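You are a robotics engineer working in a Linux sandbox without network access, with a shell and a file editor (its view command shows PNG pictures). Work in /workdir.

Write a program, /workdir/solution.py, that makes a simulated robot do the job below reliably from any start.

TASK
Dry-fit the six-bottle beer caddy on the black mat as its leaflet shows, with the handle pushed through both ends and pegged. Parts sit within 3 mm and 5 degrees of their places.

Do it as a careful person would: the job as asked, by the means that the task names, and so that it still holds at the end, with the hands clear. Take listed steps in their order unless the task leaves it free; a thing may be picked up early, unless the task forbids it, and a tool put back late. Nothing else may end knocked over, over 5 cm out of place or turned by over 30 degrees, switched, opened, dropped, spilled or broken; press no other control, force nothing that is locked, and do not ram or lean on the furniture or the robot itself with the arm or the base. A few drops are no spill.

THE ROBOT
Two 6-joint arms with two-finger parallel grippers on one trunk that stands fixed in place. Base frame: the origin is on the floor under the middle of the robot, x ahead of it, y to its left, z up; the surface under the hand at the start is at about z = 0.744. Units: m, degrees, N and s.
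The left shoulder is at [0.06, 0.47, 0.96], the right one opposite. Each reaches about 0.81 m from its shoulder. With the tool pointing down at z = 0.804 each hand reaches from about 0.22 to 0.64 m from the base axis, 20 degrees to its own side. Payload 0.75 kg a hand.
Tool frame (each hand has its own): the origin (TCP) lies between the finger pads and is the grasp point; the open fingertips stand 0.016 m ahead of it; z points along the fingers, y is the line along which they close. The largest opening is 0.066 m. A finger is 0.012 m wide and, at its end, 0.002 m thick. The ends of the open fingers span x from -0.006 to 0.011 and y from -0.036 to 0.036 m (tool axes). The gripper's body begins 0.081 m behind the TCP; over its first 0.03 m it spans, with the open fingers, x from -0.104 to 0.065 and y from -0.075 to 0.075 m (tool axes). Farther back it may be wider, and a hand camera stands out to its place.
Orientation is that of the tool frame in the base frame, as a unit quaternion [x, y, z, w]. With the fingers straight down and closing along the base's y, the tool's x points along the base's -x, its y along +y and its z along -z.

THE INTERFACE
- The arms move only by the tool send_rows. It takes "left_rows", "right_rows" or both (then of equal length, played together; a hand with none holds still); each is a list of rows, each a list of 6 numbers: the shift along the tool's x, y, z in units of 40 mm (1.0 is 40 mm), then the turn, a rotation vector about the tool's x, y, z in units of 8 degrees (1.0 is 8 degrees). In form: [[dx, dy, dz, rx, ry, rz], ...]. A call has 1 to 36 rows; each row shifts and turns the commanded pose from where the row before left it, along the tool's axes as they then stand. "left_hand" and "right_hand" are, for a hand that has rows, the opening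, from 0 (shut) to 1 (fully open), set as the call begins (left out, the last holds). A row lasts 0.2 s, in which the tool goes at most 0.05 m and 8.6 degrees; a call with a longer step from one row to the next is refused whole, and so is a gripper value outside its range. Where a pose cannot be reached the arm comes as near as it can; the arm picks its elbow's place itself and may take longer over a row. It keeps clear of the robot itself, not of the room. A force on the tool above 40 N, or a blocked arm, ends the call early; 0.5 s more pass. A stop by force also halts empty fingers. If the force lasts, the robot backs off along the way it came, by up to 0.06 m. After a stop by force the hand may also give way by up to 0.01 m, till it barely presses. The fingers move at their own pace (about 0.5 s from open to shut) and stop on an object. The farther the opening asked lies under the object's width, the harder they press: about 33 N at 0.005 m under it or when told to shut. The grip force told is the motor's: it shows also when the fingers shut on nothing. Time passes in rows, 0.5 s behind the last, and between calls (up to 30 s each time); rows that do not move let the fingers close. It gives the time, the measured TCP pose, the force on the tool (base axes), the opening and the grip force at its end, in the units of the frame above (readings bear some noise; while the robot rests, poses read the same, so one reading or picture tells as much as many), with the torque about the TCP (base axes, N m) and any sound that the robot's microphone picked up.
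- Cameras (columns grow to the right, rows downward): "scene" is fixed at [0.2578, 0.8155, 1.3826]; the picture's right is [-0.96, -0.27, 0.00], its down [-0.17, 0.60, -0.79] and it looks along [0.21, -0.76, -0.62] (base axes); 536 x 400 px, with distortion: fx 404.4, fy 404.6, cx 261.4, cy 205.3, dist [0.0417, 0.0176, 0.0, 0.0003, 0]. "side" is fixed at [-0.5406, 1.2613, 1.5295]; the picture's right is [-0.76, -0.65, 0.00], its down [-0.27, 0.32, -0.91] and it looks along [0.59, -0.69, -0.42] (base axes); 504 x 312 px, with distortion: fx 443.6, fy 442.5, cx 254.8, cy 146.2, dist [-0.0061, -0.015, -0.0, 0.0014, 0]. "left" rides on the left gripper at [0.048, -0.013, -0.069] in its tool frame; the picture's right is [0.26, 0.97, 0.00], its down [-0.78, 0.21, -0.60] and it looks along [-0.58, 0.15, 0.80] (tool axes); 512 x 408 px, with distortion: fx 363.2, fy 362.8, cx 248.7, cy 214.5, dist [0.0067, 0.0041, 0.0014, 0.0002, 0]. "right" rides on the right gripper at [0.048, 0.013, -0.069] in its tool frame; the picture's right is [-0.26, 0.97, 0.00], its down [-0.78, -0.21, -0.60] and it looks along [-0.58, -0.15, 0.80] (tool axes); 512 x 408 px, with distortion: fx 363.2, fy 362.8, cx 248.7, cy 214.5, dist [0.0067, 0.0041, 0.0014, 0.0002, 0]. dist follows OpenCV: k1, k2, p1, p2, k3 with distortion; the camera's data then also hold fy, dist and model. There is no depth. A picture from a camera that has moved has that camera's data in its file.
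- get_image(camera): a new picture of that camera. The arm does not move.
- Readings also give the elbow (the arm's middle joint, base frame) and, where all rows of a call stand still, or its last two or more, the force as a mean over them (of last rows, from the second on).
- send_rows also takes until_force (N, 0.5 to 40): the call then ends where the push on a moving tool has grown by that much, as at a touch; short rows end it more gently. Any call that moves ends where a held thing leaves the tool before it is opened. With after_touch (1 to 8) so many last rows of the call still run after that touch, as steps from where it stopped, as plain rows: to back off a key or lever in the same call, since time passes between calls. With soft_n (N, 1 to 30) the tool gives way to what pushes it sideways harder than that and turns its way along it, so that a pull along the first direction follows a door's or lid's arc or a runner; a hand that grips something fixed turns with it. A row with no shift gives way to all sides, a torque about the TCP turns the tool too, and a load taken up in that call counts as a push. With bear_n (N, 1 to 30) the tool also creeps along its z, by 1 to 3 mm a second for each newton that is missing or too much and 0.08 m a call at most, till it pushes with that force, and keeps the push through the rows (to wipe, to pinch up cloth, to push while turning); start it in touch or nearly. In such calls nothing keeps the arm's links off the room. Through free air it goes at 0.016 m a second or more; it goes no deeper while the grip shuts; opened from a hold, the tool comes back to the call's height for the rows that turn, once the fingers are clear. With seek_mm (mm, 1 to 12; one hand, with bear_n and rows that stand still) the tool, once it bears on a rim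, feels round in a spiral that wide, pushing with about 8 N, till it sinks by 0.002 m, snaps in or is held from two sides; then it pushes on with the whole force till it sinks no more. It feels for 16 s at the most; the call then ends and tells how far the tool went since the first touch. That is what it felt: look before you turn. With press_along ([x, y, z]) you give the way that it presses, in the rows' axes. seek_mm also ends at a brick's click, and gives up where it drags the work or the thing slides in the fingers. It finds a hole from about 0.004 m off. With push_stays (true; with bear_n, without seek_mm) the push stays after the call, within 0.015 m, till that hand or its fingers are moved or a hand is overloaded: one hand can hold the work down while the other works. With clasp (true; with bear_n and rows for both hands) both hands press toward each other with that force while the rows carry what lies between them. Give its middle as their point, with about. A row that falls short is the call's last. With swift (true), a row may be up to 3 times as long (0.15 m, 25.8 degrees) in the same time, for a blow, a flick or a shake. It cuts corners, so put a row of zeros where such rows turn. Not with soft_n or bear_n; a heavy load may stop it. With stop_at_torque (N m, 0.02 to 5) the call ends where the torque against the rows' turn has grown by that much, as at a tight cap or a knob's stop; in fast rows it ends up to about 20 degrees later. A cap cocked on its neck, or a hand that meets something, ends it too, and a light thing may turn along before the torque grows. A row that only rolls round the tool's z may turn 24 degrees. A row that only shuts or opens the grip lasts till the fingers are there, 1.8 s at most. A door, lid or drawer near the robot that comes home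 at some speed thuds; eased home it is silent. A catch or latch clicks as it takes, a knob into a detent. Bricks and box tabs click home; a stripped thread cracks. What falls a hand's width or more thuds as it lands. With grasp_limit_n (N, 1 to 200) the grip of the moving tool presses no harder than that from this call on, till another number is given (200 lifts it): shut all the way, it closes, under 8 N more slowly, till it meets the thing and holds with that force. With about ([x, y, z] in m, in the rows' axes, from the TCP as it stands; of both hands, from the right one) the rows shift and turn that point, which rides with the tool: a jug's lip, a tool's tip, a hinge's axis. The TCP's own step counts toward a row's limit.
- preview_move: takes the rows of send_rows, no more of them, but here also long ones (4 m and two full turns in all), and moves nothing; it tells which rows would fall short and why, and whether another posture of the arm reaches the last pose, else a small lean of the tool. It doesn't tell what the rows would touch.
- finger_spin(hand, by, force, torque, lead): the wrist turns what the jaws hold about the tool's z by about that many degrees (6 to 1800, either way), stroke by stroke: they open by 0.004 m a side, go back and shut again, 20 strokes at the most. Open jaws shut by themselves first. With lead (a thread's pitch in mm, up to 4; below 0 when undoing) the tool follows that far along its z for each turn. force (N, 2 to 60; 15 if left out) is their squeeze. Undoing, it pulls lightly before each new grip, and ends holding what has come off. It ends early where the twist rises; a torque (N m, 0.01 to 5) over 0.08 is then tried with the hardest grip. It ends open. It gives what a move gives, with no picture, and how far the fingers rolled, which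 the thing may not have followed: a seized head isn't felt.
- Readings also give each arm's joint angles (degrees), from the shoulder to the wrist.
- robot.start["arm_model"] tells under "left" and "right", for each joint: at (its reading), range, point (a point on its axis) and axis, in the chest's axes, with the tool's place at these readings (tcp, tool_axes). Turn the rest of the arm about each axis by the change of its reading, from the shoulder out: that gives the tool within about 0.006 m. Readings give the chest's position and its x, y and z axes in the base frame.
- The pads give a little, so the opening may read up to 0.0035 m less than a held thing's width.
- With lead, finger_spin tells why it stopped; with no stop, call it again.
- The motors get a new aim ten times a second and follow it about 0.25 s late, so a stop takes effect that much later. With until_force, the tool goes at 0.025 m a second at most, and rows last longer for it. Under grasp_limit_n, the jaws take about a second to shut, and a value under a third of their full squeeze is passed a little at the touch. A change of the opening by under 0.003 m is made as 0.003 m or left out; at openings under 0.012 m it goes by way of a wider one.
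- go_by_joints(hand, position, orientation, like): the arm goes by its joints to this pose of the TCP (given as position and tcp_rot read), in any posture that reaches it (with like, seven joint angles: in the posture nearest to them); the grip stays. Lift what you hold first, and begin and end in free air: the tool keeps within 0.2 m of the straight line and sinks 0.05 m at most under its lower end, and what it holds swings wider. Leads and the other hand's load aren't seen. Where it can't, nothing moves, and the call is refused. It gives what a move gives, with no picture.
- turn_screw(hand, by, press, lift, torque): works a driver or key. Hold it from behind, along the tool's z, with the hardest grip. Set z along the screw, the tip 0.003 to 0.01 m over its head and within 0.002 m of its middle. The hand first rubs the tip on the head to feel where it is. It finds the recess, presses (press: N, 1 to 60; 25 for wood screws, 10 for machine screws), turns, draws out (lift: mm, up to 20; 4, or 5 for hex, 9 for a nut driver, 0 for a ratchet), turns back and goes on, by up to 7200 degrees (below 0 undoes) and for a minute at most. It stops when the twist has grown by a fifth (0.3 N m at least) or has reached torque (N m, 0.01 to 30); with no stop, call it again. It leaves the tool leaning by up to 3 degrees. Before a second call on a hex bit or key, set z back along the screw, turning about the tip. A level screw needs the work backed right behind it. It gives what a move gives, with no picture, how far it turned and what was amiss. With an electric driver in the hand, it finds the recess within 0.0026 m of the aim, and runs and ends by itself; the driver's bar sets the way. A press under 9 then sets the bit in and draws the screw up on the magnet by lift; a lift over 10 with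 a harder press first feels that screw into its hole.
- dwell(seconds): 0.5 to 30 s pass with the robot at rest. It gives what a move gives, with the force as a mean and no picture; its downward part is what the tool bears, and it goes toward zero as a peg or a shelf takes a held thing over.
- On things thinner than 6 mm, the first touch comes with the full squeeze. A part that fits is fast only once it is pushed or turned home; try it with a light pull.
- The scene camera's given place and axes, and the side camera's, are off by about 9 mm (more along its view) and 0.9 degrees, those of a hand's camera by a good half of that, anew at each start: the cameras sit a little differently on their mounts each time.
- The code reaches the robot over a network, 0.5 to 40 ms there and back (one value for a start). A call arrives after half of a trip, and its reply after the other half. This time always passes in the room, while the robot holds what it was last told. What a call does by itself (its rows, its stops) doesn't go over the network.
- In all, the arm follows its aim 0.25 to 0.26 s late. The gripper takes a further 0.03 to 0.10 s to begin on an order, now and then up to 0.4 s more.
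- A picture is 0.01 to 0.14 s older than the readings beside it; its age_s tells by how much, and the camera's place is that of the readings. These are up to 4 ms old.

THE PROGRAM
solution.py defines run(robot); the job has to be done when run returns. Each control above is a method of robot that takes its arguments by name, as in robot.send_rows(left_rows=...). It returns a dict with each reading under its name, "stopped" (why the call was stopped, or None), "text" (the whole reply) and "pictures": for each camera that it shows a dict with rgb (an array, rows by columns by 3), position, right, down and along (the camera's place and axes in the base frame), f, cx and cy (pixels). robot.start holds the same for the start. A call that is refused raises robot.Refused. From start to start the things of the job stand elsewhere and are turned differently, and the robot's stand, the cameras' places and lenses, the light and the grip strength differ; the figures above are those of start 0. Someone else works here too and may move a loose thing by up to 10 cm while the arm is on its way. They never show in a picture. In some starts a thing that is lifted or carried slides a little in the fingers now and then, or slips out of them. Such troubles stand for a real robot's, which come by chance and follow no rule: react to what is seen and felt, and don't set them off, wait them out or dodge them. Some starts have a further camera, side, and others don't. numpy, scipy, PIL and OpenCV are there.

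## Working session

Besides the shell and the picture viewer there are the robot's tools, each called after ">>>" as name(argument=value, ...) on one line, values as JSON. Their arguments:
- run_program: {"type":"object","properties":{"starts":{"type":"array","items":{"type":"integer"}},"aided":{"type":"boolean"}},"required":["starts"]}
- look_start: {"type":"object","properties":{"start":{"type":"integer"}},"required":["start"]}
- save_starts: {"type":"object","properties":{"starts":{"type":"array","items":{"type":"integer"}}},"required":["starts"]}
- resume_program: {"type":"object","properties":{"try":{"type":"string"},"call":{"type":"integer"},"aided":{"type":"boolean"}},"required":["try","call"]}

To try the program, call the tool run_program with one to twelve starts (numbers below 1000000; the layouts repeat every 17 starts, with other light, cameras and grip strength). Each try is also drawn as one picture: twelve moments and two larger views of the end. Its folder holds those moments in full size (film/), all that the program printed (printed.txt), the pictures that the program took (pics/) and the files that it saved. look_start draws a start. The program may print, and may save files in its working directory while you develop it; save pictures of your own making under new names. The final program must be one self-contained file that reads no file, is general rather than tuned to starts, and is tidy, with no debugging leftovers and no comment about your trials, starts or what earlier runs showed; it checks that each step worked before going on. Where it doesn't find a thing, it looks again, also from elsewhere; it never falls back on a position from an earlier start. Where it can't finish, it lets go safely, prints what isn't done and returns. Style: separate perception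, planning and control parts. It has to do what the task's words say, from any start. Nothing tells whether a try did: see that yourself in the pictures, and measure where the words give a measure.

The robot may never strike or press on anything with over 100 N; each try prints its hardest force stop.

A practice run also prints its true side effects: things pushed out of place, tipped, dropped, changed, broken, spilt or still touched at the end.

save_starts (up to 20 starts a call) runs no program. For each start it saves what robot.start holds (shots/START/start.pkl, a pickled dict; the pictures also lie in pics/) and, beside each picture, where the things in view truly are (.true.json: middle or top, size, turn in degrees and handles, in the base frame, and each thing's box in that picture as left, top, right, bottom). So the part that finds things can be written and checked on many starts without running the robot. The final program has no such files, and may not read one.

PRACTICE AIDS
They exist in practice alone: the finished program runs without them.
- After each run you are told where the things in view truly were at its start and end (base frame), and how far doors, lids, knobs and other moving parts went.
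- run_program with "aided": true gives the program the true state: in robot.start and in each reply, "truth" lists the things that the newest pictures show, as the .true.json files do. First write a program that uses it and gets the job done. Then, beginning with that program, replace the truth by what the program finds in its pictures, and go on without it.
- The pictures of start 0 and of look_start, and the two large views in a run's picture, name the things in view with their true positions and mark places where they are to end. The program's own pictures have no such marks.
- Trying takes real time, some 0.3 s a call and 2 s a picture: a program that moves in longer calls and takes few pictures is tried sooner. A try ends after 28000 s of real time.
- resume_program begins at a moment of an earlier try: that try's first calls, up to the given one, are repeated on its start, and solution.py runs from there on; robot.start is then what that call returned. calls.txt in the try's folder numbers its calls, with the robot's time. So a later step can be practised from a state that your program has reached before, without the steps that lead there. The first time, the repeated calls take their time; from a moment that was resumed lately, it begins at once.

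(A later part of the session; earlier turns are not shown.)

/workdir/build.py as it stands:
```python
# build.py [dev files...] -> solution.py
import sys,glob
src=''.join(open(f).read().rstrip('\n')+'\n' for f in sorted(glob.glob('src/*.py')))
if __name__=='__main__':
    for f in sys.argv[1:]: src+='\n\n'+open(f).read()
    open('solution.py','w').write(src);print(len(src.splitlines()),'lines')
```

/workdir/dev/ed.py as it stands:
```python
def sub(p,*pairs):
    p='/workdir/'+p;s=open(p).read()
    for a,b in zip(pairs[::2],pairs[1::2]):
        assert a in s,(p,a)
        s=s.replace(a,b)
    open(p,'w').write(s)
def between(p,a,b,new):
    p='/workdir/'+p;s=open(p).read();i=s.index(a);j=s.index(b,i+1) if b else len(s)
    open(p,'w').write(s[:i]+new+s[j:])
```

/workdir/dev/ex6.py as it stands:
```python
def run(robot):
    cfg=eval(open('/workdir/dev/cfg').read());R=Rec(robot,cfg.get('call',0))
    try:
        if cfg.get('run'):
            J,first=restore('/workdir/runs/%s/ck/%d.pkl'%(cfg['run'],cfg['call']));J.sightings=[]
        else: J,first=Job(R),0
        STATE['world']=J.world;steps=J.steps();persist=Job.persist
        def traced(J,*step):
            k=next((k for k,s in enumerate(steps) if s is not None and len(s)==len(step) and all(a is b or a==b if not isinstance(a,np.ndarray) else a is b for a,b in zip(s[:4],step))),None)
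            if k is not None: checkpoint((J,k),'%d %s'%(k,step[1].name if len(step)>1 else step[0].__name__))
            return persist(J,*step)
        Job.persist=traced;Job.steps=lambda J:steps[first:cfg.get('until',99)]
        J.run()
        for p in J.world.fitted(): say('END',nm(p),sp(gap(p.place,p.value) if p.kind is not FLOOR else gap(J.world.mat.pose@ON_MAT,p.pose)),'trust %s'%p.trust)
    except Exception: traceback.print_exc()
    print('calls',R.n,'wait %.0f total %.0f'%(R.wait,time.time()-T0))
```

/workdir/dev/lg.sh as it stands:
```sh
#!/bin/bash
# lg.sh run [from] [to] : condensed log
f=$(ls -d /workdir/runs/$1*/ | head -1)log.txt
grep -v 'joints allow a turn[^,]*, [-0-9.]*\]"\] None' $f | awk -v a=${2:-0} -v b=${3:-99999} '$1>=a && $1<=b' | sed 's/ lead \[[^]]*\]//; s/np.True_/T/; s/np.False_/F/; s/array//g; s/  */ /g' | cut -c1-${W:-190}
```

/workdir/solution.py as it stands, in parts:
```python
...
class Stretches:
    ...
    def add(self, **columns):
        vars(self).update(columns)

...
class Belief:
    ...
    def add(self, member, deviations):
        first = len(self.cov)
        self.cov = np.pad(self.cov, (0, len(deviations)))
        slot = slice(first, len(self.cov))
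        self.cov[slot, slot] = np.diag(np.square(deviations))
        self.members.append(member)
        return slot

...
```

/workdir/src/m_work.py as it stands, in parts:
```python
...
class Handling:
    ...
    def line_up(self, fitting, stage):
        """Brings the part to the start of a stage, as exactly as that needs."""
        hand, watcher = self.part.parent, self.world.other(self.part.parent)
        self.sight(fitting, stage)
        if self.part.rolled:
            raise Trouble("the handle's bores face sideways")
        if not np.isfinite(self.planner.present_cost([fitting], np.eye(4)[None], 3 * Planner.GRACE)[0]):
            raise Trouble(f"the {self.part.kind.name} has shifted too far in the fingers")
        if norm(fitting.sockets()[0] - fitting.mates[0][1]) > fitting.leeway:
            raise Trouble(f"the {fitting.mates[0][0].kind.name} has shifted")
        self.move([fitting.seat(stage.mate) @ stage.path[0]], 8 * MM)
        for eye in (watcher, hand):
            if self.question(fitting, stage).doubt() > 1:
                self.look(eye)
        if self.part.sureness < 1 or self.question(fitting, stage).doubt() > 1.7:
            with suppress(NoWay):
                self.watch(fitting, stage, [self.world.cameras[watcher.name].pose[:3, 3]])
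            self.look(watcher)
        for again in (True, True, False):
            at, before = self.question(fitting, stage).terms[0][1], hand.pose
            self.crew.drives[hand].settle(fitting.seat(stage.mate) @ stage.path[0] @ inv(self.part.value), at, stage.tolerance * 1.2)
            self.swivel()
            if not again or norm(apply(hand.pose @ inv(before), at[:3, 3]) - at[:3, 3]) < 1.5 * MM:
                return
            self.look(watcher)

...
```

>>> run_program(starts=[232,233,234,235,236,237,238,239,240,244])

```text
start 232: the program ran to its end; ended at 1632 s after 819 calls; force stops 0; side effects: none; picture: runs/066_start232/film.png
truly, at the start (base frame, m): caddy floor middle [0.552, -0.102, 0.751], turned -90.0 degrees; end panel middle [0.505, -0.432, 0.874], turned 0.0 degrees; pale slat middle [0.419, 0.295, 0.763], turned 0.0 degrees; red slat middle [0.419, 0.127, 0.763], turned 0.0 degrees; pale slat middle [0.419, 0.211, 0.763], turned 0.0 degrees; top rail middle [0.35, -0.102, 0.757], turned -90.0 degrees; short divider middle [0.505, -0.307, 0.781], turned 0.0 degrees; handle peg middle [0.6, 0.2, 0.77], turned -99.0 degrees; end panel middle [0.505, -0.496, 0.874], turned 0.0 degrees; pale slat middle [0.419, 0.253, 0.763], turned 0.0 degrees; red slat middle [0.419, 0.085, 0.763], turned 0.0 degrees; pale slat middle [0.419, 0.169, 0.763], turned 0.0 degrees; top rail middle [0.409, -0.102, 0.757], turned -93.0 degrees; short divider middle [0.505, -0.367, 0.781], turned 0.0 degrees; handle peg middle [0.477, 0.065, 0.765], turned -130.0 degrees; long divider middle [0.335, -0.393, 0.786], turned -90.0 degrees
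truly, at the end (base frame, m): caddy floor middle [0.552, -0.103, 0.751], turned -94.0 degrees; end panel middle [0.545, -0.215, 0.872], turned -4.0 degrees; pale slat middle [0.476, -0.098, 0.837], turned -94.0 degrees; red slat middle [0.628, -0.108, 0.811], turned 86.0 degrees; pale slat middle [0.476, -0.098, 0.785], turned 86.0 degrees; top rail middle [0.468, -0.097, 0.855], turned 86.0 degrees; short divider middle [0.55, -0.139, 0.795], turned -4.0 degrees; handle peg middle [0.543, -0.23, 0.984], turned -73.0 degrees; end panel middle [0.559, 0.009, 0.872], turned 176.0 degrees; pale slat middle [0.628, -0.108, 0.837], turned 86.0 degrees; red slat middle [0.476, -0.097, 0.811], turned -94.0 degrees; pale slat middle [0.628, -0.108, 0.785], turned 86.0 degrees; top rail middle [0.636, -0.108, 0.855], turned -94.0 degrees; short divider middle [0.555, -0.067, 0.795], turned -4.0 degrees; handle peg middle [0.56, 0.023, 0.984], turned 49.0 degrees; long divider middle [0.552, -0.103, 0.792], turned 86.0 degrees
The caddy is assembled.
calls 819 wait 765 total 1570

start 233: the program ran to its end; ended at 1354 s after 696 calls; force stops 1, the hardest at 48 N; side effects: none; picture: runs/066_start233/film.png
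truly, at the start (base frame, m): caddy floor middle [0.546, -0.005, 0.751], turned -93.0 degrees; end panel middle [0.505, -0.332, 0.874], turned 0.0 degrees; pale slat middle [0.419, 0.395, 0.763], turned 0.0 degrees; red slat middle [0.419, 0.226, 0.763], turned 0.0 degrees; pale slat middle [0.381, 0.438, 0.753], turned 171.0 degrees; top rail middle [0.35, -0.002, 0.757], turned -90.0 degrees; short divider middle [0.505, -0.207, 0.781], turned 0.0 degrees; handle peg middle [0.544, 0.305, 0.77], turned 56.0 degrees; end panel middle [0.505, -0.396, 0.874], turned 0.0 degrees; pale slat middle [0.419, 0.353, 0.763], turned 0.0 degrees; red slat middle [0.419, 0.185, 0.763], turned 0.0 degrees; pale slat middle [0.419, 0.269, 0.763], turned 0.0 degrees; top rail middle [0.403, 0.003, 0.757], turned -90.0 degrees; short divider middle [0.505, -0.267, 0.781], turned 0.0 degrees; handle peg middle [0.661, 0.193, 0.766], turned 89.0 degrees; long divider middle [0.335, -0.293, 0.786], turned -90.0 degrees
truly, at the end (base frame, m): caddy floor middle [0.552, -0.002, 0.751], turned -94.0 degrees; end panel middle [0.545, -0.114, 0.872], turned -4.0 degrees; pale slat middle [0.477, 0.003, 0.837], turned 86.0 degrees; red slat middle [0.477, 0.003, 0.811], turned 86.0 degrees; pale slat middle [0.477, 0.003, 0.785], turned -94.0 degrees; top rail middle [0.469, 0.004, 0.855], turned -94.0 degrees; short divider middle [0.55, -0.038, 0.795], turned -4.0 degrees; handle peg middle [0.543, -0.13, 0.984], turned 114.0 degrees; end panel middle [0.56, 0.109, 0.872], turned 176.0 degrees; pale slat middle [0.629, -0.008, 0.837], turned 86.0 degrees; red slat middle [0.629, -0.007, 0.811], turned 86.0 degrees; pale slat middle [0.628, -0.008, 0.785], turned 86.0 degrees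; top rail middle [0.637, -0.008, 0.855], turned -94.0 degrees; short divider middle [0.554, 0.033, 0.795], turned 176.0 degrees; handle peg middle [0.562, 0.124, 0.984], turned 122.0 degrees; long divider middle [0.552, -0.002, 0.792], turned 86.0 degrees
Trouble: the top rail slipped out of the right hand
Trouble: the left arm was stopped: stopped in row 1 (left hand): the force on the tool passed its limit at 48 N (the readings are from after the stop); the commanded pose is now the measured one
The caddy is assembled.
calls 696 wait 650 total 1400

start 234: the program ran to its end; ended at 1497 s after 756 calls; force stops 0; side effects: none; picture: runs/066_start234/film.png
truly, at the start (base frame, m): caddy floor middle [0.547, -0.004, 0.751], turned -94.0 degrees; end panel middle [0.505, -0.332, 0.874], turned 0.0 degrees; pale slat middle [0.539, 0.438, 0.748], turned -17.0 degrees; red slat middle [0.417, 0.228, 0.763], turned 0.0 degrees; pale slat middle [0.419, 0.311, 0.763], turned 0.0 degrees; top rail middle [0.35, -0.002, 0.757], turned -90.0 degrees; short divider middle [0.505, -0.207, 0.781], turned 0.0 degrees; handle peg middle [0.58, 0.33, 0.77], turned -52.0 degrees; end panel middle [0.505, -0.395, 0.874], turned 0.0 degrees; pale slat middle [0.419, 0.353, 0.763], turned 0.0 degrees; red slat middle [0.419, 0.185, 0.763], turned 0.0 degrees; pale slat middle [0.419, 0.269, 0.763], turned 0.0 degrees; top rail middle [0.402, 0.003, 0.757], turned -88.0 degrees; short divider middle [0.505, -0.267, 0.781], turned 0.0 degrees; handle peg middle [0.59, 0.213, 0.772], turned -90.0 degrees; long divider middle [0.335, -0.292, 0.786], turned -90.0 degrees
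truly, at the end (base frame, m): caddy floor middle [0.552, -0.001, 0.751], turned -94.0 degrees; end panel middle [0.544, -0.113, 0.872], turned -4.0 degrees; pale slat middle [0.477, 0.004, 0.837], turned 86.0 degrees; red slat middle [0.477, 0.004, 0.811], turned 86.0 degrees; pale slat middle [0.476, 0.004, 0.785], turned 86.0 degrees; top rail middle [0.468, 0.005, 0.855], turned -94.0 degrees; short divider middle [0.55, -0.037, 0.795], turned -4.0 degrees; handle peg middle [0.543, -0.127, 0.984], turned 110.0 degrees; end panel middle [0.56, 0.111, 0.872], turned 176.0 degrees; pale slat middle [0.628, -0.006, 0.837], turned 86.0 degrees; red slat middle [0.628, -0.006, 0.811], turned -94.0 degrees; pale slat middle [0.628, -0.006, 0.785], turned 86.0 degrees; top rail middle [0.636, -0.007, 0.855], turned -94.0 degrees; short divider middle [0.555, 0.035, 0.795], turned 176.0 degrees; handle peg middle [0.56, 0.126, 0.984], turned -87.0 degrees; long divider middle [0.553, -0.001, 0.792], turned 86.0 degrees
Trouble: the pale slat has shifted too far in the fingers
Trouble: the red slat slipped out of the left hand
Trouble: the peg has shifted too far in the fingers
The caddy is assembled.
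calls 756 wait 724 total 1480

start 235: the program ran to its end; ended at 1376 s after 727 calls; force stops 0; side effects: none; picture: runs/066_start235/film.png
truly, at the start (base frame, m): caddy floor middle [0.552, 0.098, 0.751], turned -90.0 degrees; end panel middle [0.505, -0.232, 0.874], turned 0.0 degrees; pale slat middle [0.48, 0.547, 0.748], turned -155.0 degrees; red slat middle [0.419, 0.326, 0.763], turned 0.0 degrees; pale slat middle [0.419, 0.411, 0.763], turned 0.0 degrees; top rail middle [0.35, 0.098, 0.757], turned -90.0 degrees; short divider middle [0.505, -0.107, 0.781], turned 0.0 degrees; handle peg middle [0.408, 0.254, 0.766], turned -37.0 degrees; end panel middle [0.505, -0.296, 0.874], turned 0.0 degrees; pale slat middle [0.419, 0.452, 0.763], turned 0.0 degrees; red slat middle [0.419, 0.285, 0.763], turned 0.0 degrees; pale slat middle [0.419, 0.369, 0.763], turned 0.0 degrees; top rail middle [0.412, 0.098, 0.757], turned -90.0 degrees; short divider middle [0.505, -0.167, 0.781], turned 0.0 degrees; handle peg middle [0.331, 0.527, 0.766], turned 52.0 degrees; long divider middle [0.335, -0.193, 0.786], turned -90.0 degrees
truly, at the end (base frame, m): caddy floor middle [0.55, 0.098, 0.751], turned -86.0 degrees; end panel middle [0.559, -0.014, 0.872], turned 4.0 degrees; pale slat middle [0.475, 0.091, 0.837], turned -86.0 degrees; red slat middle [0.475, 0.091, 0.811], turned -86.0 degrees; pale slat middle [0.475, 0.092, 0.785], turned -86.0 degrees; top rail middle [0.466, 0.091, 0.855], turned -86.0 degrees; short divider middle [0.554, 0.062, 0.795], turned 5.0 degrees; handle peg middle [0.541, 0.223, 0.984], turned -54.0 degrees; end panel middle [0.542, 0.21, 0.872], turned -176.0 degrees; pale slat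 middle [0.626, 0.103, 0.837], turned 94.0 degrees; red slat middle [0.626, 0.103, 0.811], turned 94.0 degrees; pale slat middle [0.626, 0.104, 0.785], turned 94.0 degrees; top rail middle [0.635, 0.104, 0.855], turned -86.0 degrees; short divider middle [0.548, 0.133, 0.795], turned -175.0 degrees; handle peg middle [0.56, -0.03, 0.984], turned -139.0 degrees; long divider middle [0.55, 0.097, 0.792], turned -86.0 degrees
Trouble: the handle does not sit in its place
The caddy is assembled.
calls 727 wait 669 total 1339

start 236: the program ran to its end; ended at 1321 s after 709 calls; force stops 0; side effects: none; picture: runs/066_start236/film.png
truly, at the start (base frame, m): caddy floor middle [0.552, -0.002, 0.751], turned -90.0 degrees; end panel middle [0.505, -0.332, 0.874], turned 0.0 degrees; pale slat middle [0.475, 0.446, 0.748], turned 17.0 degrees; red slat middle [0.419, 0.226, 0.763], turned 0.0 degrees; pale slat middle [0.419, 0.311, 0.763], turned 0.0 degrees; top rail middle [0.35, -0.002, 0.757], turned -90.0 degrees; short divider middle [0.505, -0.207, 0.781], turned 0.0 degrees; handle peg middle [0.34, 0.15, 0.766], turned -91.0 degrees; end panel middle [0.505, -0.396, 0.874], turned 0.0 degrees; pale slat middle [0.419, 0.353, 0.763], turned 0.0 degrees; red slat middle [0.419, 0.185, 0.763], turned 0.0 degrees; pale slat middle [0.419, 0.269, 0.763], turned 0.0 degrees; top rail middle [0.412, -0.002, 0.757], turned -90.0 degrees; short divider middle [0.505, -0.267, 0.781], turned 0.0 degrees; handle peg middle [0.665, 0.269, 0.766], turned 9.0 degrees; long divider middle [0.335, -0.293, 0.786], turned -90.0 degrees
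truly, at the end (base frame, m): caddy floor middle [0.553, -0.002, 0.751], turned -94.0 degrees; end panel middle [0.545, -0.114, 0.872], turned -4.0 degrees; pale slat middle [0.476, 0.004, 0.837], turned -94.0 degrees; red slat middle [0.477, 0.004, 0.811], turned 86.0 degrees; pale slat middle [0.477, 0.003, 0.785], turned 86.0 degrees; top rail middle [0.469, 0.004, 0.855], turned -94.0 degrees; short divider middle [0.551, -0.037, 0.795], turned -4.0 degrees; handle peg middle [0.544, -0.128, 0.984], turned -85.0 degrees; end panel middle [0.56, 0.11, 0.872], turned 176.0 degrees; pale slat middle [0.628, -0.006, 0.837], turned 86.0 degrees; red slat middle [0.628, -0.006, 0.811], turned 86.0 degrees; pale slat middle [0.628, -0.006, 0.785], turned 86.0 degrees; top rail middle [0.636, -0.007, 0.856], turned -94.0 degrees; short divider middle [0.556, 0.034, 0.795], turned 177.0 degrees; handle peg middle [0.56, 0.125, 0.984], turned -8.0 degrees; long divider middle [0.553, -0.001, 0.792], turned 86.0 degrees
The caddy is assembled.
calls 709 wait 641 total 1278

start 237: the program ran to its end; ended at 1406 s after 760 calls; force stops 0; side effects: none; picture: runs/066_start237/film.png
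truly, at the start (base frame, m): caddy floor middle [0.552, -0.002, 0.751], turned -90.0 degrees; end panel middle [0.505, -0.332, 0.874], turned 0.0 degrees; pale slat middle [0.419, 0.395, 0.763], turned 0.0 degrees; red slat middle [0.419, 0.226, 0.763], turned 0.0 degrees; pale slat middle [0.419, 0.311, 0.763], turned 0.0 degrees; top rail middle [0.35, -0.002, 0.757], turned -90.0 degrees; short divider middle [0.505, -0.207, 0.781], turned 0.0 degrees; handle peg middle [0.571, 0.341, 0.77], turned 0.0 degrees; end panel middle [0.505, -0.396, 0.874], turned 0.0 degrees; pale slat middle [0.419, 0.353, 0.763], turned 0.0 degrees; red slat middle [0.419, 0.185, 0.763], turned 0.0 degrees; pale slat middle [0.419, 0.269, 0.763], turned 0.0 degrees; top rail middle [0.412, -0.002, 0.757], turned -90.0 degrees; short divider middle [0.505, -0.267, 0.781], turned 0.0 degrees; handle peg middle [0.653, 0.21, 0.766], turned 96.0 degrees; long divider middle [0.335, -0.293, 0.786], turned -90.0 degrees
truly, at the end (base frame, m): caddy floor middle [0.551, -0.003, 0.751], turned -93.0 degrees; end panel middle [0.544, -0.115, 0.872], turned -3.0 degrees; pale slat middle [0.475, 0.002, 0.837], turned 86.0 degrees; red slat middle [0.475, 0.002, 0.811], turned 86.0 degrees; pale slat middle [0.475, 0.003, 0.785], turned 87.0 degrees; top rail middle [0.467, 0.003, 0.855], turned -93.0 degrees; short divider middle [0.549, -0.038, 0.795], turned -4.0 degrees; handle peg middle [0.544, -0.129, 0.984], turned 172.0 degrees; end panel middle [0.558, 0.109, 0.872], turned 177.0 degrees; pale slat middle [0.627, -0.007, 0.837], turned 86.0 degrees; red slat middle [0.627, -0.007, 0.811], turned 87.0 degrees; pale slat middle [0.627, -0.007, 0.785], turned 87.0 degrees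; top rail middle [0.635, -0.008, 0.855], turned -94.0 degrees; short divider middle [0.554, 0.033, 0.795], turned -4.0 degrees; handle peg middle [0.559, 0.125, 0.984], turned 32.0 degrees; long divider middle [0.551, -0.002, 0.792], turned 86.0 degrees
Trouble: the handle is not where it was
Trouble: the handle is not where it was
Trouble: the peg has shifted too far in the fingers
The caddy is assembled.
calls 760 wait 677 total 1403

start 238: the program ran to its end; ended at 1276 s after 694 calls; force stops 0; side effects: none; picture: runs/066_start238/film.png
truly, at the start (base frame, m): caddy floor middle [0.552, -0.002, 0.751], turned -90.0 degrees; end panel middle [0.505, -0.332, 0.874], turned 0.0 degrees; pale slat middle [0.419, 0.395, 0.763], turned 0.0 degrees; red slat middle [0.419, 0.227, 0.763], turned 0.0 degrees; pale slat middle [0.419, 0.311, 0.763], turned 0.0 degrees; top rail middle [0.35, -0.002, 0.757], turned -90.0 degrees; short divider middle [0.505, -0.207, 0.781], turned 0.0 degrees; handle peg middle [0.581, 0.373, 0.77], turned -92.0 degrees; end panel middle [0.505, -0.395, 0.874], turned 0.0 degrees; pale slat middle [0.413, 0.436, 0.753], turned -4.0 degrees; red slat middle [0.419, 0.185, 0.763], turned 0.0 degrees; pale slat middle [0.419, 0.269, 0.763], turned 0.0 degrees; top rail middle [0.412, -0.002, 0.757], turned -90.0 degrees; short divider middle [0.505, -0.267, 0.781], turned 0.0 degrees; handle peg middle [0.586, 0.175, 0.77], turned 101.0 degrees; long divider middle [0.335, -0.292, 0.786], turned -90.0 degrees
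truly, at the end (base frame, m): caddy floor middle [0.55, -0.002, 0.751], turned -95.0 degrees; end panel middle [0.54, -0.113, 0.872], turned -5.0 degrees; pale slat middle [0.474, 0.005, 0.837], turned 85.0 degrees; red slat middle [0.474, 0.005, 0.811], turned 85.0 degrees; pale slat middle [0.474, 0.005, 0.785], turned 85.0 degrees; top rail middle [0.466, 0.006, 0.855], turned -95.0 degrees; short divider middle [0.547, -0.037, 0.795], turned -5.0 degrees; handle peg middle [0.538, -0.129, 0.984], turned -104.0 degrees; end panel middle [0.56, 0.11, 0.872], turned 175.0 degrees; pale slat middle [0.626, -0.008, 0.837], turned -95.0 degrees; red slat middle [0.626, -0.008, 0.811], turned 85.0 degrees; pale slat middle [0.626, -0.008, 0.785], turned -95.0 degrees; top rail middle [0.634, -0.009, 0.855], turned -95.0 degrees; short divider middle [0.553, 0.035, 0.795], turned 176.0 degrees; handle peg middle [0.56, 0.124, 0.984], turned 96.0 degrees; long divider middle [0.55, -0.001, 0.792], turned 85.0 degrees
Trouble: the end panel is not where it was
Trouble: the handle does not sit in its place
The caddy is assembled.
calls 694 wait 672 total 1359

start 239: the program ran to its end; ended at 1364 s after 726 calls; force stops 0; side effects: none; picture: runs/066_start239/film.png
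truly, at the start (base frame, m): caddy floor middle [0.552, -0.002, 0.751], turned -90.0 degrees; end panel middle [0.505, -0.332, 0.874], turned 0.0 degrees; pale slat middle [0.419, 0.395, 0.763], turned 0.0 degrees; red slat middle [0.419, 0.226, 0.763], turned 0.0 degrees; pale slat middle [0.419, 0.311, 0.763], turned 0.0 degrees; top rail middle [0.354, -0.009, 0.757], turned -90.0 degrees; short divider middle [0.505, -0.207, 0.781], turned 0.0 degrees; handle peg middle [0.552, 0.271, 0.77], turned 124.0 degrees; end panel middle [0.505, -0.396, 0.874], turned 0.0 degrees; pale slat middle [0.419, 0.353, 0.763], turned 0.0 degrees; red slat middle [0.419, 0.185, 0.763], turned 0.0 degrees; pale slat middle [0.647, 0.291, 0.753], turned -90.0 degrees; top rail middle [0.412, -0.002, 0.757], turned -90.0 degrees; short divider middle [0.505, -0.267, 0.781], turned 0.0 degrees; handle peg middle [0.576, 0.362, 0.77], turned -61.0 degrees; long divider middle [0.335, -0.293, 0.786], turned -90.0 degrees
truly, at the end (base frame, m): caddy floor middle [0.551, -0.004, 0.751], turned -94.0 degrees; end panel middle [0.544, -0.115, 0.872], turned -4.0 degrees; pale slat middle [0.475, 0.001, 0.837], turned 86.0 degrees; red slat middle [0.476, 0.002, 0.811], turned 86.0 degrees; pale slat middle [0.475, 0.001, 0.785], turned 87.0 degrees; top rail middle [0.467, 0.002, 0.855], turned -94.0 degrees; short divider middle [0.549, -0.039, 0.795], turned -4.0 degrees; handle peg middle [0.543, -0.131, 0.984], turned -121.0 degrees; end panel middle [0.558, 0.108, 0.872], turned 176.0 degrees; pale slat middle [0.627, -0.008, 0.837], turned 86.0 degrees; red slat middle [0.627, -0.008, 0.811], turned 87.0 degrees; pale slat middle [0.627, -0.008, 0.785], turned -93.0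 degrees; top rail middle [0.635, -0.009, 0.855], turned -94.0 degrees; short divider middle [0.553, 0.032, 0.795], turned 176.0 degrees; handle peg middle [0.559, 0.123, 0.984], turned -71.0 degrees; long divider middle [0.551, -0.003, 0.792], turned 86.0 degrees
The caddy is assembled.
calls 726 wait 685 total 1400

start 240: the program ran to its end; ended at 1566 s after 785 calls; force stops 0; side effects: none; picture: runs/066_start240/film.png
truly, at the start (base frame, m): caddy floor middle [0.552, -0.002, 0.751], turned -90.0 degrees; end panel middle [0.505, -0.332, 0.874], turned 0.0 degrees; pale slat middle [0.419, 0.395, 0.763], turned 0.0 degrees; red slat middle [0.419, 0.226, 0.763], turned 0.0 degrees; pale slat middle [0.419, 0.311, 0.763], turned 0.0 degrees; top rail middle [0.35, -0.002, 0.757], turned -90.0 degrees; short divider middle [0.505, -0.207, 0.781], turned 0.0 degrees; handle peg middle [0.466, 0.426, 0.766], turned 120.0 degrees; end panel middle [0.505, -0.396, 0.874], turned 0.0 degrees; pale slat middle [0.419, 0.353, 0.763], turned 0.0 degrees; red slat middle [0.419, 0.185, 0.763], turned 0.0 degrees; pale slat middle [0.419, 0.269, 0.763], turned 0.0 degrees; top rail middle [0.413, -0.002, 0.757], turned -88.0 degrees; short divider middle [0.505, -0.267, 0.781], turned 0.0 degrees; handle peg middle [0.676, 0.163, 0.766], turned -28.0 degrees; long divider middle [0.335, -0.293, 0.786], turned -90.0 degrees
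truly, at the end (base frame, m): caddy floor middle [0.551, -0.003, 0.751], turned -94.0 degrees; end panel middle [0.543, -0.114, 0.872], turned -4.0 degrees; pale slat middle [0.475, 0.003, 0.837], turned -94.0 degrees; red slat middle [0.475, 0.003, 0.811], turned 86.0 degrees; pale slat middle [0.475, 0.003, 0.785], turned 86.0 degrees; top rail middle [0.467, 0.003, 0.855], turned -94.0 degrees; short divider middle [0.549, -0.038, 0.795], turned -4.0 degrees; handle peg middle [0.542, -0.13, 0.984], turned 149.0 degrees; end panel middle [0.559, 0.109, 0.872], turned 176.0 degrees; pale slat middle [0.627, -0.007, 0.837], turned -94.0 degrees; red slat middle [0.627, -0.007, 0.811], turned 86.0 degrees; pale slat middle [0.627, -0.008, 0.785], turned 86.0 degrees; top rail middle [0.634, -0.009, 0.855], turned -94.0 degrees; short divider middle [0.554, 0.034, 0.795], turned -3.0 degrees; handle peg middle [0.56, 0.124, 0.984], turned -1.0 degrees; long divider middle [0.551, -0.002, 0.792], turned 86.0 degrees
Trouble: the handle slipped out of the right hand
The caddy is assembled.
calls 785 wait 743 total 1593

start 244: the program ran to its end; ended at 1504 s after 759 calls; force stops 0; side effects: none; picture: runs/066_start244/film.png
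truly, at the start (base frame, m): caddy floor middle [0.552, -0.002, 0.751], turned -90.0 degrees; end panel middle [0.505, -0.332, 0.874], turned 0.0 degrees; pale slat middle [0.419, 0.395, 0.763], turned 0.0 degrees; red slat middle [0.419, 0.226, 0.763], turned 0.0 degrees; pale slat middle [0.4, 0.437, 0.753], turned 172.0 degrees; top rail middle [0.35, -0.002, 0.757], turned -90.0 degrees; short divider middle [0.505, -0.207, 0.781], turned 0.0 degrees; handle peg middle [0.627, 0.246, 0.766], turned 103.0 degrees; end panel middle [0.505, -0.396, 0.874], turned 0.0 degrees; pale slat middle [0.419, 0.353, 0.763], turned 0.0 degrees; red slat middle [0.419, 0.185, 0.763], turned 0.0 degrees; pale slat middle [0.419, 0.269, 0.763], turned 0.0 degrees; top rail middle [0.412, -0.002, 0.757], turned -90.0 degrees; short divider middle [0.505, -0.267, 0.781], turned 0.0 degrees; handle peg middle [0.567, 0.216, 0.772], turned -151.0 degrees; long divider middle [0.335, -0.293, 0.786], turned -90.0 degrees
truly, at the end (base frame, m): caddy floor middle [0.551, -0.002, 0.751], turned -94.0 degrees; end panel middle [0.543, -0.114, 0.872], turned -4.0 degrees; pale slat middle [0.475, 0.003, 0.837], turned 86.0 degrees; red slat middle [0.475, 0.003, 0.811], turned 86.0 degrees; pale slat middle [0.475, 0.003, 0.785], turned 86.0 degrees; top rail middle [0.467, 0.003, 0.855], turned -94.0 degrees; short divider middle [0.548, -0.038, 0.795], turned -4.0 degrees; handle peg middle [0.56, 0.125, 0.984], turned 43.0 degrees; end panel middle [0.558, 0.11, 0.872], turned 176.0 degrees; pale slat middle [0.627, -0.007, 0.837], turned 86.0 degrees; red slat middle [0.627, -0.007, 0.811], turned 86.0 degrees; pale slat middle [0.626, -0.008, 0.785], turned 86.0 degrees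; top rail middle [0.634, -0.008, 0.855], turned -94.0 degrees; short divider middle [0.553, 0.034, 0.795], turned -3.0 degrees; handle peg middle [0.543, -0.129, 0.984], turned 28.0 degrees; long divider middle [0.551, -0.002, 0.792], turned -94.0 degrees
Trouble: the peg has shifted too far in the fingers
The caddy is assembled.
calls 759 wait 714 total 1487
```

```bash
cd /workdir; grep -n "TROUBLE" runs/066_start233/log.txt | sed 's/  */ /g' | cut -c1-100; for r in 234 237 244; do grep "line_up TROUBLE the peg" runs/066_start$r/log.txt | sed 's/  */ /g' | cut -c1-100; done; N=$(grep "send TROUBLE the left arm" runs/066_start233/log.txt | awk '{print $1}'); W=170 dev/lg.sh 066_start233 $((N-8)) $((N+2)) | cut -c1-200
```

```text
699: 441 753 send TROUBLE the top rail slipped out of the right hand
700: 441 753 glide TROUBLE the top rail slipped out of the right hand
993: 622 1271 send TROUBLE the left arm was stopped: stopped in row 1 (left hand): the force on the 
994: 622 1271 grip TROUBLE the left arm was stopped: stopped in row 1 (left hand): the force on the 
 672 1314 line_up TROUBLE the peg has shifted too far in the fingers
 679 1203 line_up TROUBLE the peg has shifted too far in the fingers
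 656 1282 line_up TROUBLE the peg has shifted too far in the fingers
 614 1178 glide -> left err [ 0.1 0.5 -0.3] 0.3 F [-8. 4. 6.] w 42.9
 614 1178 settle [ 0. -0.5 -0.4 0.2 0.1 -0.1]
 614 1178 settle -> [ 0. -0.5 -0.4 0.2 0.1 -0.1]
 615 1179 take -> [-0.2 -0. 0.8 -0. 0. -0. ]
 616 1179 glide -> left err [-0.3 -0.8 -0. ] 0.5 F [11. -6. -9.] w 13.9
 616 1251 plan -> [('left', 0.0)]
 618 1266 travel -> 4 corners q[ 20. -22. 108. 0. 80. 20.] right err [ 0.5 -1.7 1.9] 0.6 F [8. 3. 4.] w 46.2
 619 1268 travel -> 3 corners q[ 44. 22. 124. 93. 30. 51.] left err [ 0.3 1.9 -2.4] 0.1 F [-5. 7. 5.] w 13.9
 620 1270 glide -> left err [ 0.8 -1.6 1.9] 0.6 F [-6. 8. 10.] w 13.9
 621 1270 TEXT ['stopped in row 1 (left hand): the force on the tool passed its limit at 48 N (the readings are from after the stop); the commanded pose is now the measur
 622 1271 send TROUBLE the left arm was stopped: stopped in row 1 (left hand): the force on the tool passed its limit at 48 N (the readings are from after the stop); the 
 622 1271 grip TROUBLE the left arm was stopped: stopped in row 1 (left hand): the force on the tool passed its limit at 48 N (the readings are from after the stop); the 
 622 1271 recover 
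 622 1272 best -> left promise 0.11
 623 1274 travel -> 4 corners q[ 26. 31. 129. 144. 71. -22.] left err [-0.6 0. -1.5] 0.5 F [-6. 4. 6.] w 66.0
 624 1275 look -> left floor0 980/0.65 end_panel0 397/0.56 end_panel1 1157/0.61 long_divider0 346/0.49 short_divider0 230/0.54 short_divider1 138/0.67 red_slat0 193/0.51 
 624 1275 adopt -> ('handle0', T, ([-1.2, 0.1, 1.3, -1.2, -0.2, 0.1]))
 624 1283 plan -> [('right', 0.7)]
 624 1283 take peg0 right c[ 0. 0. 22.] tilt 22 head 91 q[ 64. 55. 61. 14. 46. -34.] cost 0.7
```

```bash
cd /workdir; W=170 dev/lg.sh 066_start233 606 613 | grep -v "glide\|travel" | cut -c1-170; sed -n '620,622p' runs/066_start233/calls.txt | cut -c1-200;  for x in "234 672" "237 679" "244 656"; do set -- $x; echo == $1; W=330 dev/lg.sh 066_start$1 $(($2-16)) $(($2+12)) | grep -E " take peg| fit peg|inhand|plan|take ->|TROUB|remainder" | sed -E 's/look -> (left|right) .*(peg[01] [0-9]+\/[-0-9.!]+).*\|/\1 \2/' | cut -c1-130; done
```

```text
 606 1054 look -> left floor0 291/0.57 end_panel0 386/0.38 end_panel1 701/0.58 long_divider0 127/0.64 short_divider0 324/0.58 short_divider1 189/0.53 red_slat0 360/0.29 r
 606 1054 remainder -> -0.7 of 2.5 astray 1.0 off [-0.8 -0.1 -0.1 -0.6 -0.5 0.1]
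 606 1054 stroke -> True
 607 1055 grip -> right F [-4. -7. 4.] w 46.2
 609 1058 look -> left floor0 303/0.58 end_panel0 387/0.39 end_panel1 692/0.62 long_divider0 127/0.67 short_divider0 315/0.58 short_divider1 306/0.52 red_slat0 360/0.30 r
 609 1058 fit -> (([-1.4, 0.2, 1.3, -1.2, -0.2, 0.1]), 'floor', ([ 0.2, -0.2, 0.6, 0.4, 0. , -4. ]))
 609 1058 adopt -> ('handle0', T, ([-1.4, 0.2, 1.3, -1.2, -0.2, 0.1]))
 609 1058 CHECKPOINT 16 peg 609
 609 1058 adopt -> ('handle0', T, ([-1.4, 0.2, 1.3, -1.2, -0.2, 0.1]))
 609 1164 plan -> [('left', 0.0)]
 609 1164 take peg0 left c[0. 0. 7.] tilt 45 head 19 q[ 31. 36. 108. -84. 33. 124.] cost 0.0
 611 1175 look -> left peg0 298/0.78
 613 1178 look -> left peg0 509/0.72
620 1214.0 s send_rows
621 1214.9 s send_rows
622 1215.6 s go_by_joints
== 234
 657 1249 remainder -> -1.3 of 2.5 astray 1.8 off [-1.3 0.6 -0.1 0.2 0.8 0. ]
 660 1281 plan -> [('left', 0.7)]
 660 1281 take peg0 left c[-0. -0. 22.] tilt 68 head -81 q[ -6. 56. 78. 76. 73. -130.] cost 0.7
 666 1292 take -> [-0.4 0. -0.4 -0. -0.2 0. ]
 667 1299 plan -> [('left', 11.9)]
 667 1299 fit peg0 fitting 1.0 left c[-0. 0. 23.] tilt 68 head -65 q[ 47. 56. 30. 33. 32. -36.] cost 11.9
 672 1314 right peg0 334/0.73 inhand [-0.1 0. -0.6 0.1 -0.8 -0.3]
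 672 1314 line_up TROUBLE the peg has shifted too far in the fingers
 673 1315 fit TROUBLE the peg has shifted too far in the fingers
 674 1317 left peg0 512/0.64 inhand [-0.4 -0.1 -0.2 -0.3 -4.4 0.6]
 674 1368 plan -> [('left', 0.0)]
 678 1381 plan -> [('right', 2.2)]
 678 1381 take peg0 right c[ 0. 0. 19.] tilt 0 head 1 q[ 57. 50. 68. -0. 62. -122.] cost 2.2
== 237
 663 1056 remainder -> -0.4 of 2.5 astray 0.7 off [-0.4 0.3 0.4 -0.5 0.1 0. ]
 666 1158 plan -> [('left', 4.4)]
 666 1158 take peg0 left c[ 0. -0. 13.] tilt 74 head -69 q[ -8. 52. 96. 92. 69. -143.] cost 4.4
 673 1174 take -> [-1. 0. 0.1 0. -0.3 -0. ]
 674 1190 plan -> [('left', 17.2)]
 674 1190 fit peg0 fitting 1.0 left c[ 0. 0. 14.] tilt 75 head -78 q[ 42. 62. 26. 63. 39. -67.] cost 17.2
 679 1203 right peg0 191/0.75 inhand [-0.8 -0.1 -0.1 0.4 0.9 -0.4]
 679 1203 line_up TROUBLE the peg has shifted too far in the fingers
 680 1204 fit TROUBLE the peg has shifted too far in the fingers
 681 1206 left peg0 553/0.68 inhand [-0. -0. -1.2 0.2 1.4 0.4]
 681 1267 plan -> [('left', 0.0)]
 685 1285 plan -> [('right', 4.8)]
 685 1285 take peg0 right c[ 0. 0. 19.] tilt 1 head 107 q[ 57. 53. 64. 1. 63. -79.] cost 4.8
== 244
 641 1194 look -> left floor0 226/0.56 end_panel0 433/0.49 end_panel1 488/0.57 long_divider0 312/0.54 short_divider0 169/0.56 red_
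 641 1194 remainder -> -0.7 of 2.5 astray 0.8 off [-0.7 0.4 0.3 -0.2 0.2 0.2]
 644 1236 plan -> [('left', 0.5)]
 644 1236 take peg0 left c[ 0. 0. 22.] tilt 68 head -81 q[ 7. 53. 84. 85. 63. -135.] cost 0.5
 650 1255 take -> [ 0.1 0. 1.5 -0. 0.1 0. ]
 651 1268 plan -> [('left', 13.4)]
 651 1268 fit peg0 fitting 1.0 left c[ 1. -1. 21.] tilt 67 head -64 q[ 47. 58. 26. 30. 33. -32.] cost 13.4
 656 1282 right peg0 248/0.69 inhand [ 0.3 -0. 1.7 0.4 -1.3 -0.8]
 656 1282 line_up TROUBLE the peg has shifted too far in the fingers
 657 1283 fit TROUBLE the peg has shifted too far in the fingers
 658 1284 left peg0 474/0.69 inhand [ 0.4 0.2 2.2 0. -0.4 0.6]
 658 1334 plan -> [('left', 0.0)]
 662 1355 plan -> [('right', 2.6)]
 662 1355 take peg0 right c[ 0. 0. 19.] tilt 0 head 137 q[ 59. 56. 56. 0. 68. -121.] cost 2.6
```

```bash
cd /workdir; sed -n 1,182p src/k_drive.py
```

```text
# ---------------------------------------------------------------- control: moving the soft arms

class Lead:
    """How far each joint's command has to run ahead of the joint, learnt as the arm moves.

    Its terms: friction against the joint's way, sag under the arm's weight and under the load, a bias, and a local rest."""

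    LOCAL = np.array([0.05, 0.15, 0.15, 0.12, 0.12, 0.1]) * DEG
    NOISE = np.array([0.06, 0.12, 0.15, 0.08, 0.15, 0.08]) * DEG

    def __init__(self, linkage):
        self.linkage = linkage
        self.value = np.array([[0.15, 0, 0, 0], [0.81, -0.1, -0.25, -0.27], [0.4, -0.05, -0.3, -0.09],
                               [0.13, -0.69, -1.5, 0], [0.12, -0.25, -1, -0.1], [0.1, 0, -1.5, 0]]) * DEG
        doubt = np.array([[0.07, 0, 0, 0.08], [0.2, 0.04, 0.15, 0.2], [0.15, 0.06, 0.2, 0.2],
                          [0.07, 0.3, 1, 0.15], [0.07, 0.25, 0.7, 0.15], [0.07, 0, 1, 0.15]]) * DEG
        self.value = np.c_[self.value, np.zeros(6)]
        self.cov = np.array([np.diag(np.square(row)) for row in np.c_[doubt, self.LOCAL]])
        self.way, self.q = np.zeros(6), np.zeros(6)
        self.load = (0.0, np.zeros(3))  # its weight, and its centre in the tool's axes

    def kept(self, q):
        return np.exp(-norm(q - self.q) / 0.7)

    def terms(self, q, way):
        centre = apply(self.linkage.tool(q), self.load[1])
        load = -self.load[0] * np.r_[EZ, np.cross(centre, EZ)] @ self.linkage.screws(q)
        return np.c_[way, self.linkage.loads(q), load, np.ones(6), np.full(6, self.kept(q))]

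    def at(self, q, way):
        return np.sum(self.terms(q, way) * self.value, 1)

    def learn(self, q, way, lead, joints):
        kept, self.q = self.kept(q), q
        self.value[:, -1] *= kept
        self.cov[:, -1] *= kept
        self.cov[:, :, -1] *= kept
        self.cov[:, -1, -1] += (1 - kept ** 2) * self.LOCAL ** 2
        for j, terms in zip(np.flatnonzero(joints), self.terms(q, way)[joints]):
            gain = self.cov[j] @ terms / (terms @ self.cov[j] @ terms + self.NOISE[j] ** 2)
            self.value[j] += gain * np.clip(lead[j] - terms @ self.value[j], -0.7 * DEG, 0.7 * DEG)
            self.cov[j] -= np.outer(gain, terms @ self.cov[j])

    def insist(self, lags):
        """Joints that have stuck get more lead."""
        self.value[:, -1] += np.clip(0.7 * lags, -0.3 * DEG, 0.3 * DEG)


class Drive:
    """Moves one arm so that its tool truly gets to where it is sent."""

    def __init__(self, robot, world, hand):
        self.robot, self.world, self.hand, self.linkage = robot, world, hand, hand.linkage
        self.lead = Lead(hand.linkage)
        self.aim = self.linkage.tool(hand.parent.read)
        self.shut = False
        self.drift = np.inf  # how many calls ago the commanded pose was set outright

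    def sync(self):
        """Sets the commanded pose outright, since rows only tell changes to it."""
        read = self.hand.parent.read
        if np.isinf(self.drift):
            self.lead.way = np.zeros(6)
            self.aim = self.linkage.tool(read + self.lead.at(read, self.lead.way))
        with suppress(self.robot.Refused):
            reply = self.robot.go_by_joints(hand=self.hand.name, position=self.aim[:3, 3].tolist(),
                                            orientation=Rotation.from_matrix(self.aim[:3, :3]).as_quat().tolist(),
                                            like=np.insert(read / DEG, 2, 0).tolist())
            self.world.follow(reply)
            self.drift = np.inf if reply["stopped"] else 0

    def send(self, aims, opening=None, **options):
        """Plays rows through commanded poses."""
        rows = []
        for aim in aims:
            step = gap(self.aim, aim)
            count = int(max(norm(step[:3]) / 0.049, norm(step[3:]) / (8.5 * DEG))) + 1
            for k in range(count):
                pose = blend(self.aim, aim, 1 / (count - k))
                rows.append((gap(self.aim, pose) / spread(40, 8)).tolist())
                self.aim = pose
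        if opening is not None:
            self.shut = opening == 0
            options[self.hand.name + "_hand"] = float(np.clip(opening / FULL_OPEN, 0, 1))
        for first in range(0, len(rows), 36):
            reply = self.robot.send_rows(**{self.hand.name + "_rows": rows[first:first + 36]}, **options)
            self.world.follow(reply)
            self.drift += 1
            stopped = reply["stopped"] or ("out of reach" in reply["text"] and "a row was out of reach")
            if reply["stopped"]:
                self.world.floor.disturb(spread((6, 6, 0), (0, 0, 2.5)))
            if stopped:
                self.drift = np.inf
                self.sync()
            for hand in self.world.hands.values():
                part = self.world.held(hand)
                if part and hand.opening < EMPTY:
                    self.world.lose(part)
                    raise Trouble(f"the {part.kind.name} slipped out of the {hand.name} hand")
            if stopped:
                raise Trouble(f"the {self.hand.name} arm was stopped: {stopped}")

    def play(self, path, opening=None, free=True):
        """Leads the joints through true angles, one set for each row."""
        part = self.world.held(self.hand)
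        self.lead.load = (part.kind.weight, apply(part.value, part.kind.centre)) if part and part.kind is not FLOOR else (0.0, np.zeros(3))
        begin = last = self.hand.parent.read
        command, way, aims = self.linkage.joints(self.aim), self.lead.way, []
        travelled = np.zeros(6)
        for q in path:
            read = self.hand.reading_for(q)
            moving = np.abs(read - last) > np.where(np.sign(read - last) == way, 0.02, 0.06) * DEG
            turned = moving & (np.sign(read - last) != way)
            travelled = np.where(turned, 0, travelled) + np.abs(read - last) * moving
            way, last = np.where(moving, np.sign(read - last), way), np.where(moving, read, last)
            command = np.where(moving, read + self.lead.at(read, way), command)
            aims.append(self.linkage.tool(command))
        self.lead.way = way
        self.send(aims, opening)
        read = self.hand.parent.read
        if free and np.isfinite(self.drift):
            asked, stuck = travelled > 0.04 * DEG, np.abs(read - begin) < 0.04 * DEG
            self.lead.learn(read, way, command - read, asked & ~stuck)
            self.lead.insist(np.where(asked & stuck, last - read, 0))

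    def travel(self, space, corners, opening=None):
        """Goes through free air along a route; back again if a load catches on something and pries the fingers apart."""
        if np.isinf(self.drift) or (self.drift > (30 if space.load else 5) and space.clearance(self.hand.q) >= 0.6 * space.SAFE):
            self.sync()
        width = self.hand.opening
        self.play(space.paced(corners), opening)
        if space.load and self.hand.opening > width + 4 * MM:
            self.play(space.paced(corners[::-1]))
            raise Trouble(f"what the {self.hand.name} hand carries has caught on something")
        self.expect(gap(self.hand.pose, self.linkage.tool(corners[-1])), 30 * MM)

    def expect(self, miss, limit):
        """A hand that is farther than the limit from where it was sent is no longer commanded as it is thought to be."""
        if norm(miss[:3]) > limit:
            self.drift = np.inf
            raise Trouble(f"the {self.hand.name} hand is not where it was sent")

    def glide(self, poses, pace=8 * MM, opening=None, free=True):
        """Goes in straight lines through tool poses, by so much in each row."""
        line, last = [], self.hand.pose
        for pose in poses:
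            step = gap(last, pose)
            count = int(max(norm(step[:3]), norm(step[3:]) * 0.2) / pace) + 1
            line += [blend(last, pose, (k + 1) / count) for k in range(count)]
            last = pose
        self.play(self.linkage.joints(np.array(line + line[-1:])), opening, free)

    def settle(self, pose, at, tolerance, tries=4):
        """Trims the tool to a pose, within a tolerance at the pose 'at'. Shoulder and elbow turn back only if they must."""
        for left in range(tries, -1, -1):
            miss = gap(np.eye(4), inv(at) @ pose @ inv(self.hand.pose) @ at) / tolerance
            self.expect(miss * tolerance, (14 if left else 9) * MM)
            if np.abs(miss).max() < 1 or not left:
                return
            rows = adjoint(inv(at)) @ self.linkage.screws(self.hand.q) / tolerance[:, None]
            choices = []
            for stiff in ((), (1,), (2,), (1, 2)):
                ease = np.where(np.isin(np.arange(6), stiff), 1e-4, 0.7) * DEG
                step = np.linalg.solve(rows.T @ rows + np.diag(ease ** -2), rows.T @ miss)
                back = (step * self.lead.way < -0.01 * DEG)[1:3]
                choices.append((np.abs(rows @ step - miss).max() + 0.6 * back.sum(), step))
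            self.play([self.linkage.joints(self.hand.pose) + min(choices, key=lambda choice: choice[0])[1]] * 2)

    def relax(self):
        """Takes the command back to where the arm is, so that it presses on nothing."""
        read, self.lead.way = self.hand.parent.read, np.zeros(6)
        self.send([self.linkage.tool(read + self.lead.at(read, self.lead.way))] * 2)

    def grip(self, opening):
        self.send([self.aim], opening)

    def clasp(self, squeeze):
        self.send([self.aim], 0, grasp_limit_n=squeeze)
        if squeeze < FULL_SQUEEZE:  # the fingers shut more slowly
            self.send([self.aim] * 5)
```

```bash
cd /workdir; python3 - <<'E'
exec(open('dev/ed.py').read())
sub('src/m_work.py','''has shifted too far in the fingers")''','''cannot be fitted as it is now held")''')
E
python3 build.py; cat > dev/unused.py <<'E'
import ast,re,collections
src=open('solution.py').read(); tree=ast.parse(src)
words=collections.Counter(re.findall(r'\w+',src))
names=set()
for n in ast.walk(tree):
    if isinstance(n,(ast.FunctionDef,ast.ClassDef)): names.add(n.name)
    if isinstance(n,ast.Name) and isinstance(n.ctx,ast.Store): names.add(n.id)
    if isinstance(n,ast.Attribute) and isinstance(n.ctx,ast.Store): names.add(n.attr)
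    if isinstance(n,ast.alias): names.add(n.asname or n.name)
print('once:',[n for n in names if words[n]==1])
loads=set(n.attr for n in ast.walk(tree) if isinstance(n,ast.Attribute) and isinstance(n.ctx,ast.Load))|set(n.id for n in ast.walk(tree) if isinstance(n,ast.Name) and isinstance(n.ctx,ast.Load))
print('never read:',[n for n in names if n not in loads])
for f in ast.walk(tree):
    if isinstance(f,ast.FunctionDef):
        st={n.id for n in ast.walk(f) if isinstance(n,ast.Name) and isinstance(n.ctx,ast.Store)}|{a.arg for a in f.args.args}
        ld={n.id for n in ast.walk(f) if isinstance(n,ast.Name) and isinstance(n.ctx,ast.Load)}
        u=st-ld-{'_','self'}
        if u: print(f.name,u)
print('longest',max(map(len,src.split('\n'))), sum(len(l)>132 for l in src.split('\n')))
E
python3 dev/unused.py; python3 build.py dev/trace.py dev/ex6.py
```

```text
3537 lines
once: ['__len__', '__add__']
never read: ['_', '__len__', '__add__']
longest 147 23
3689 lines
```

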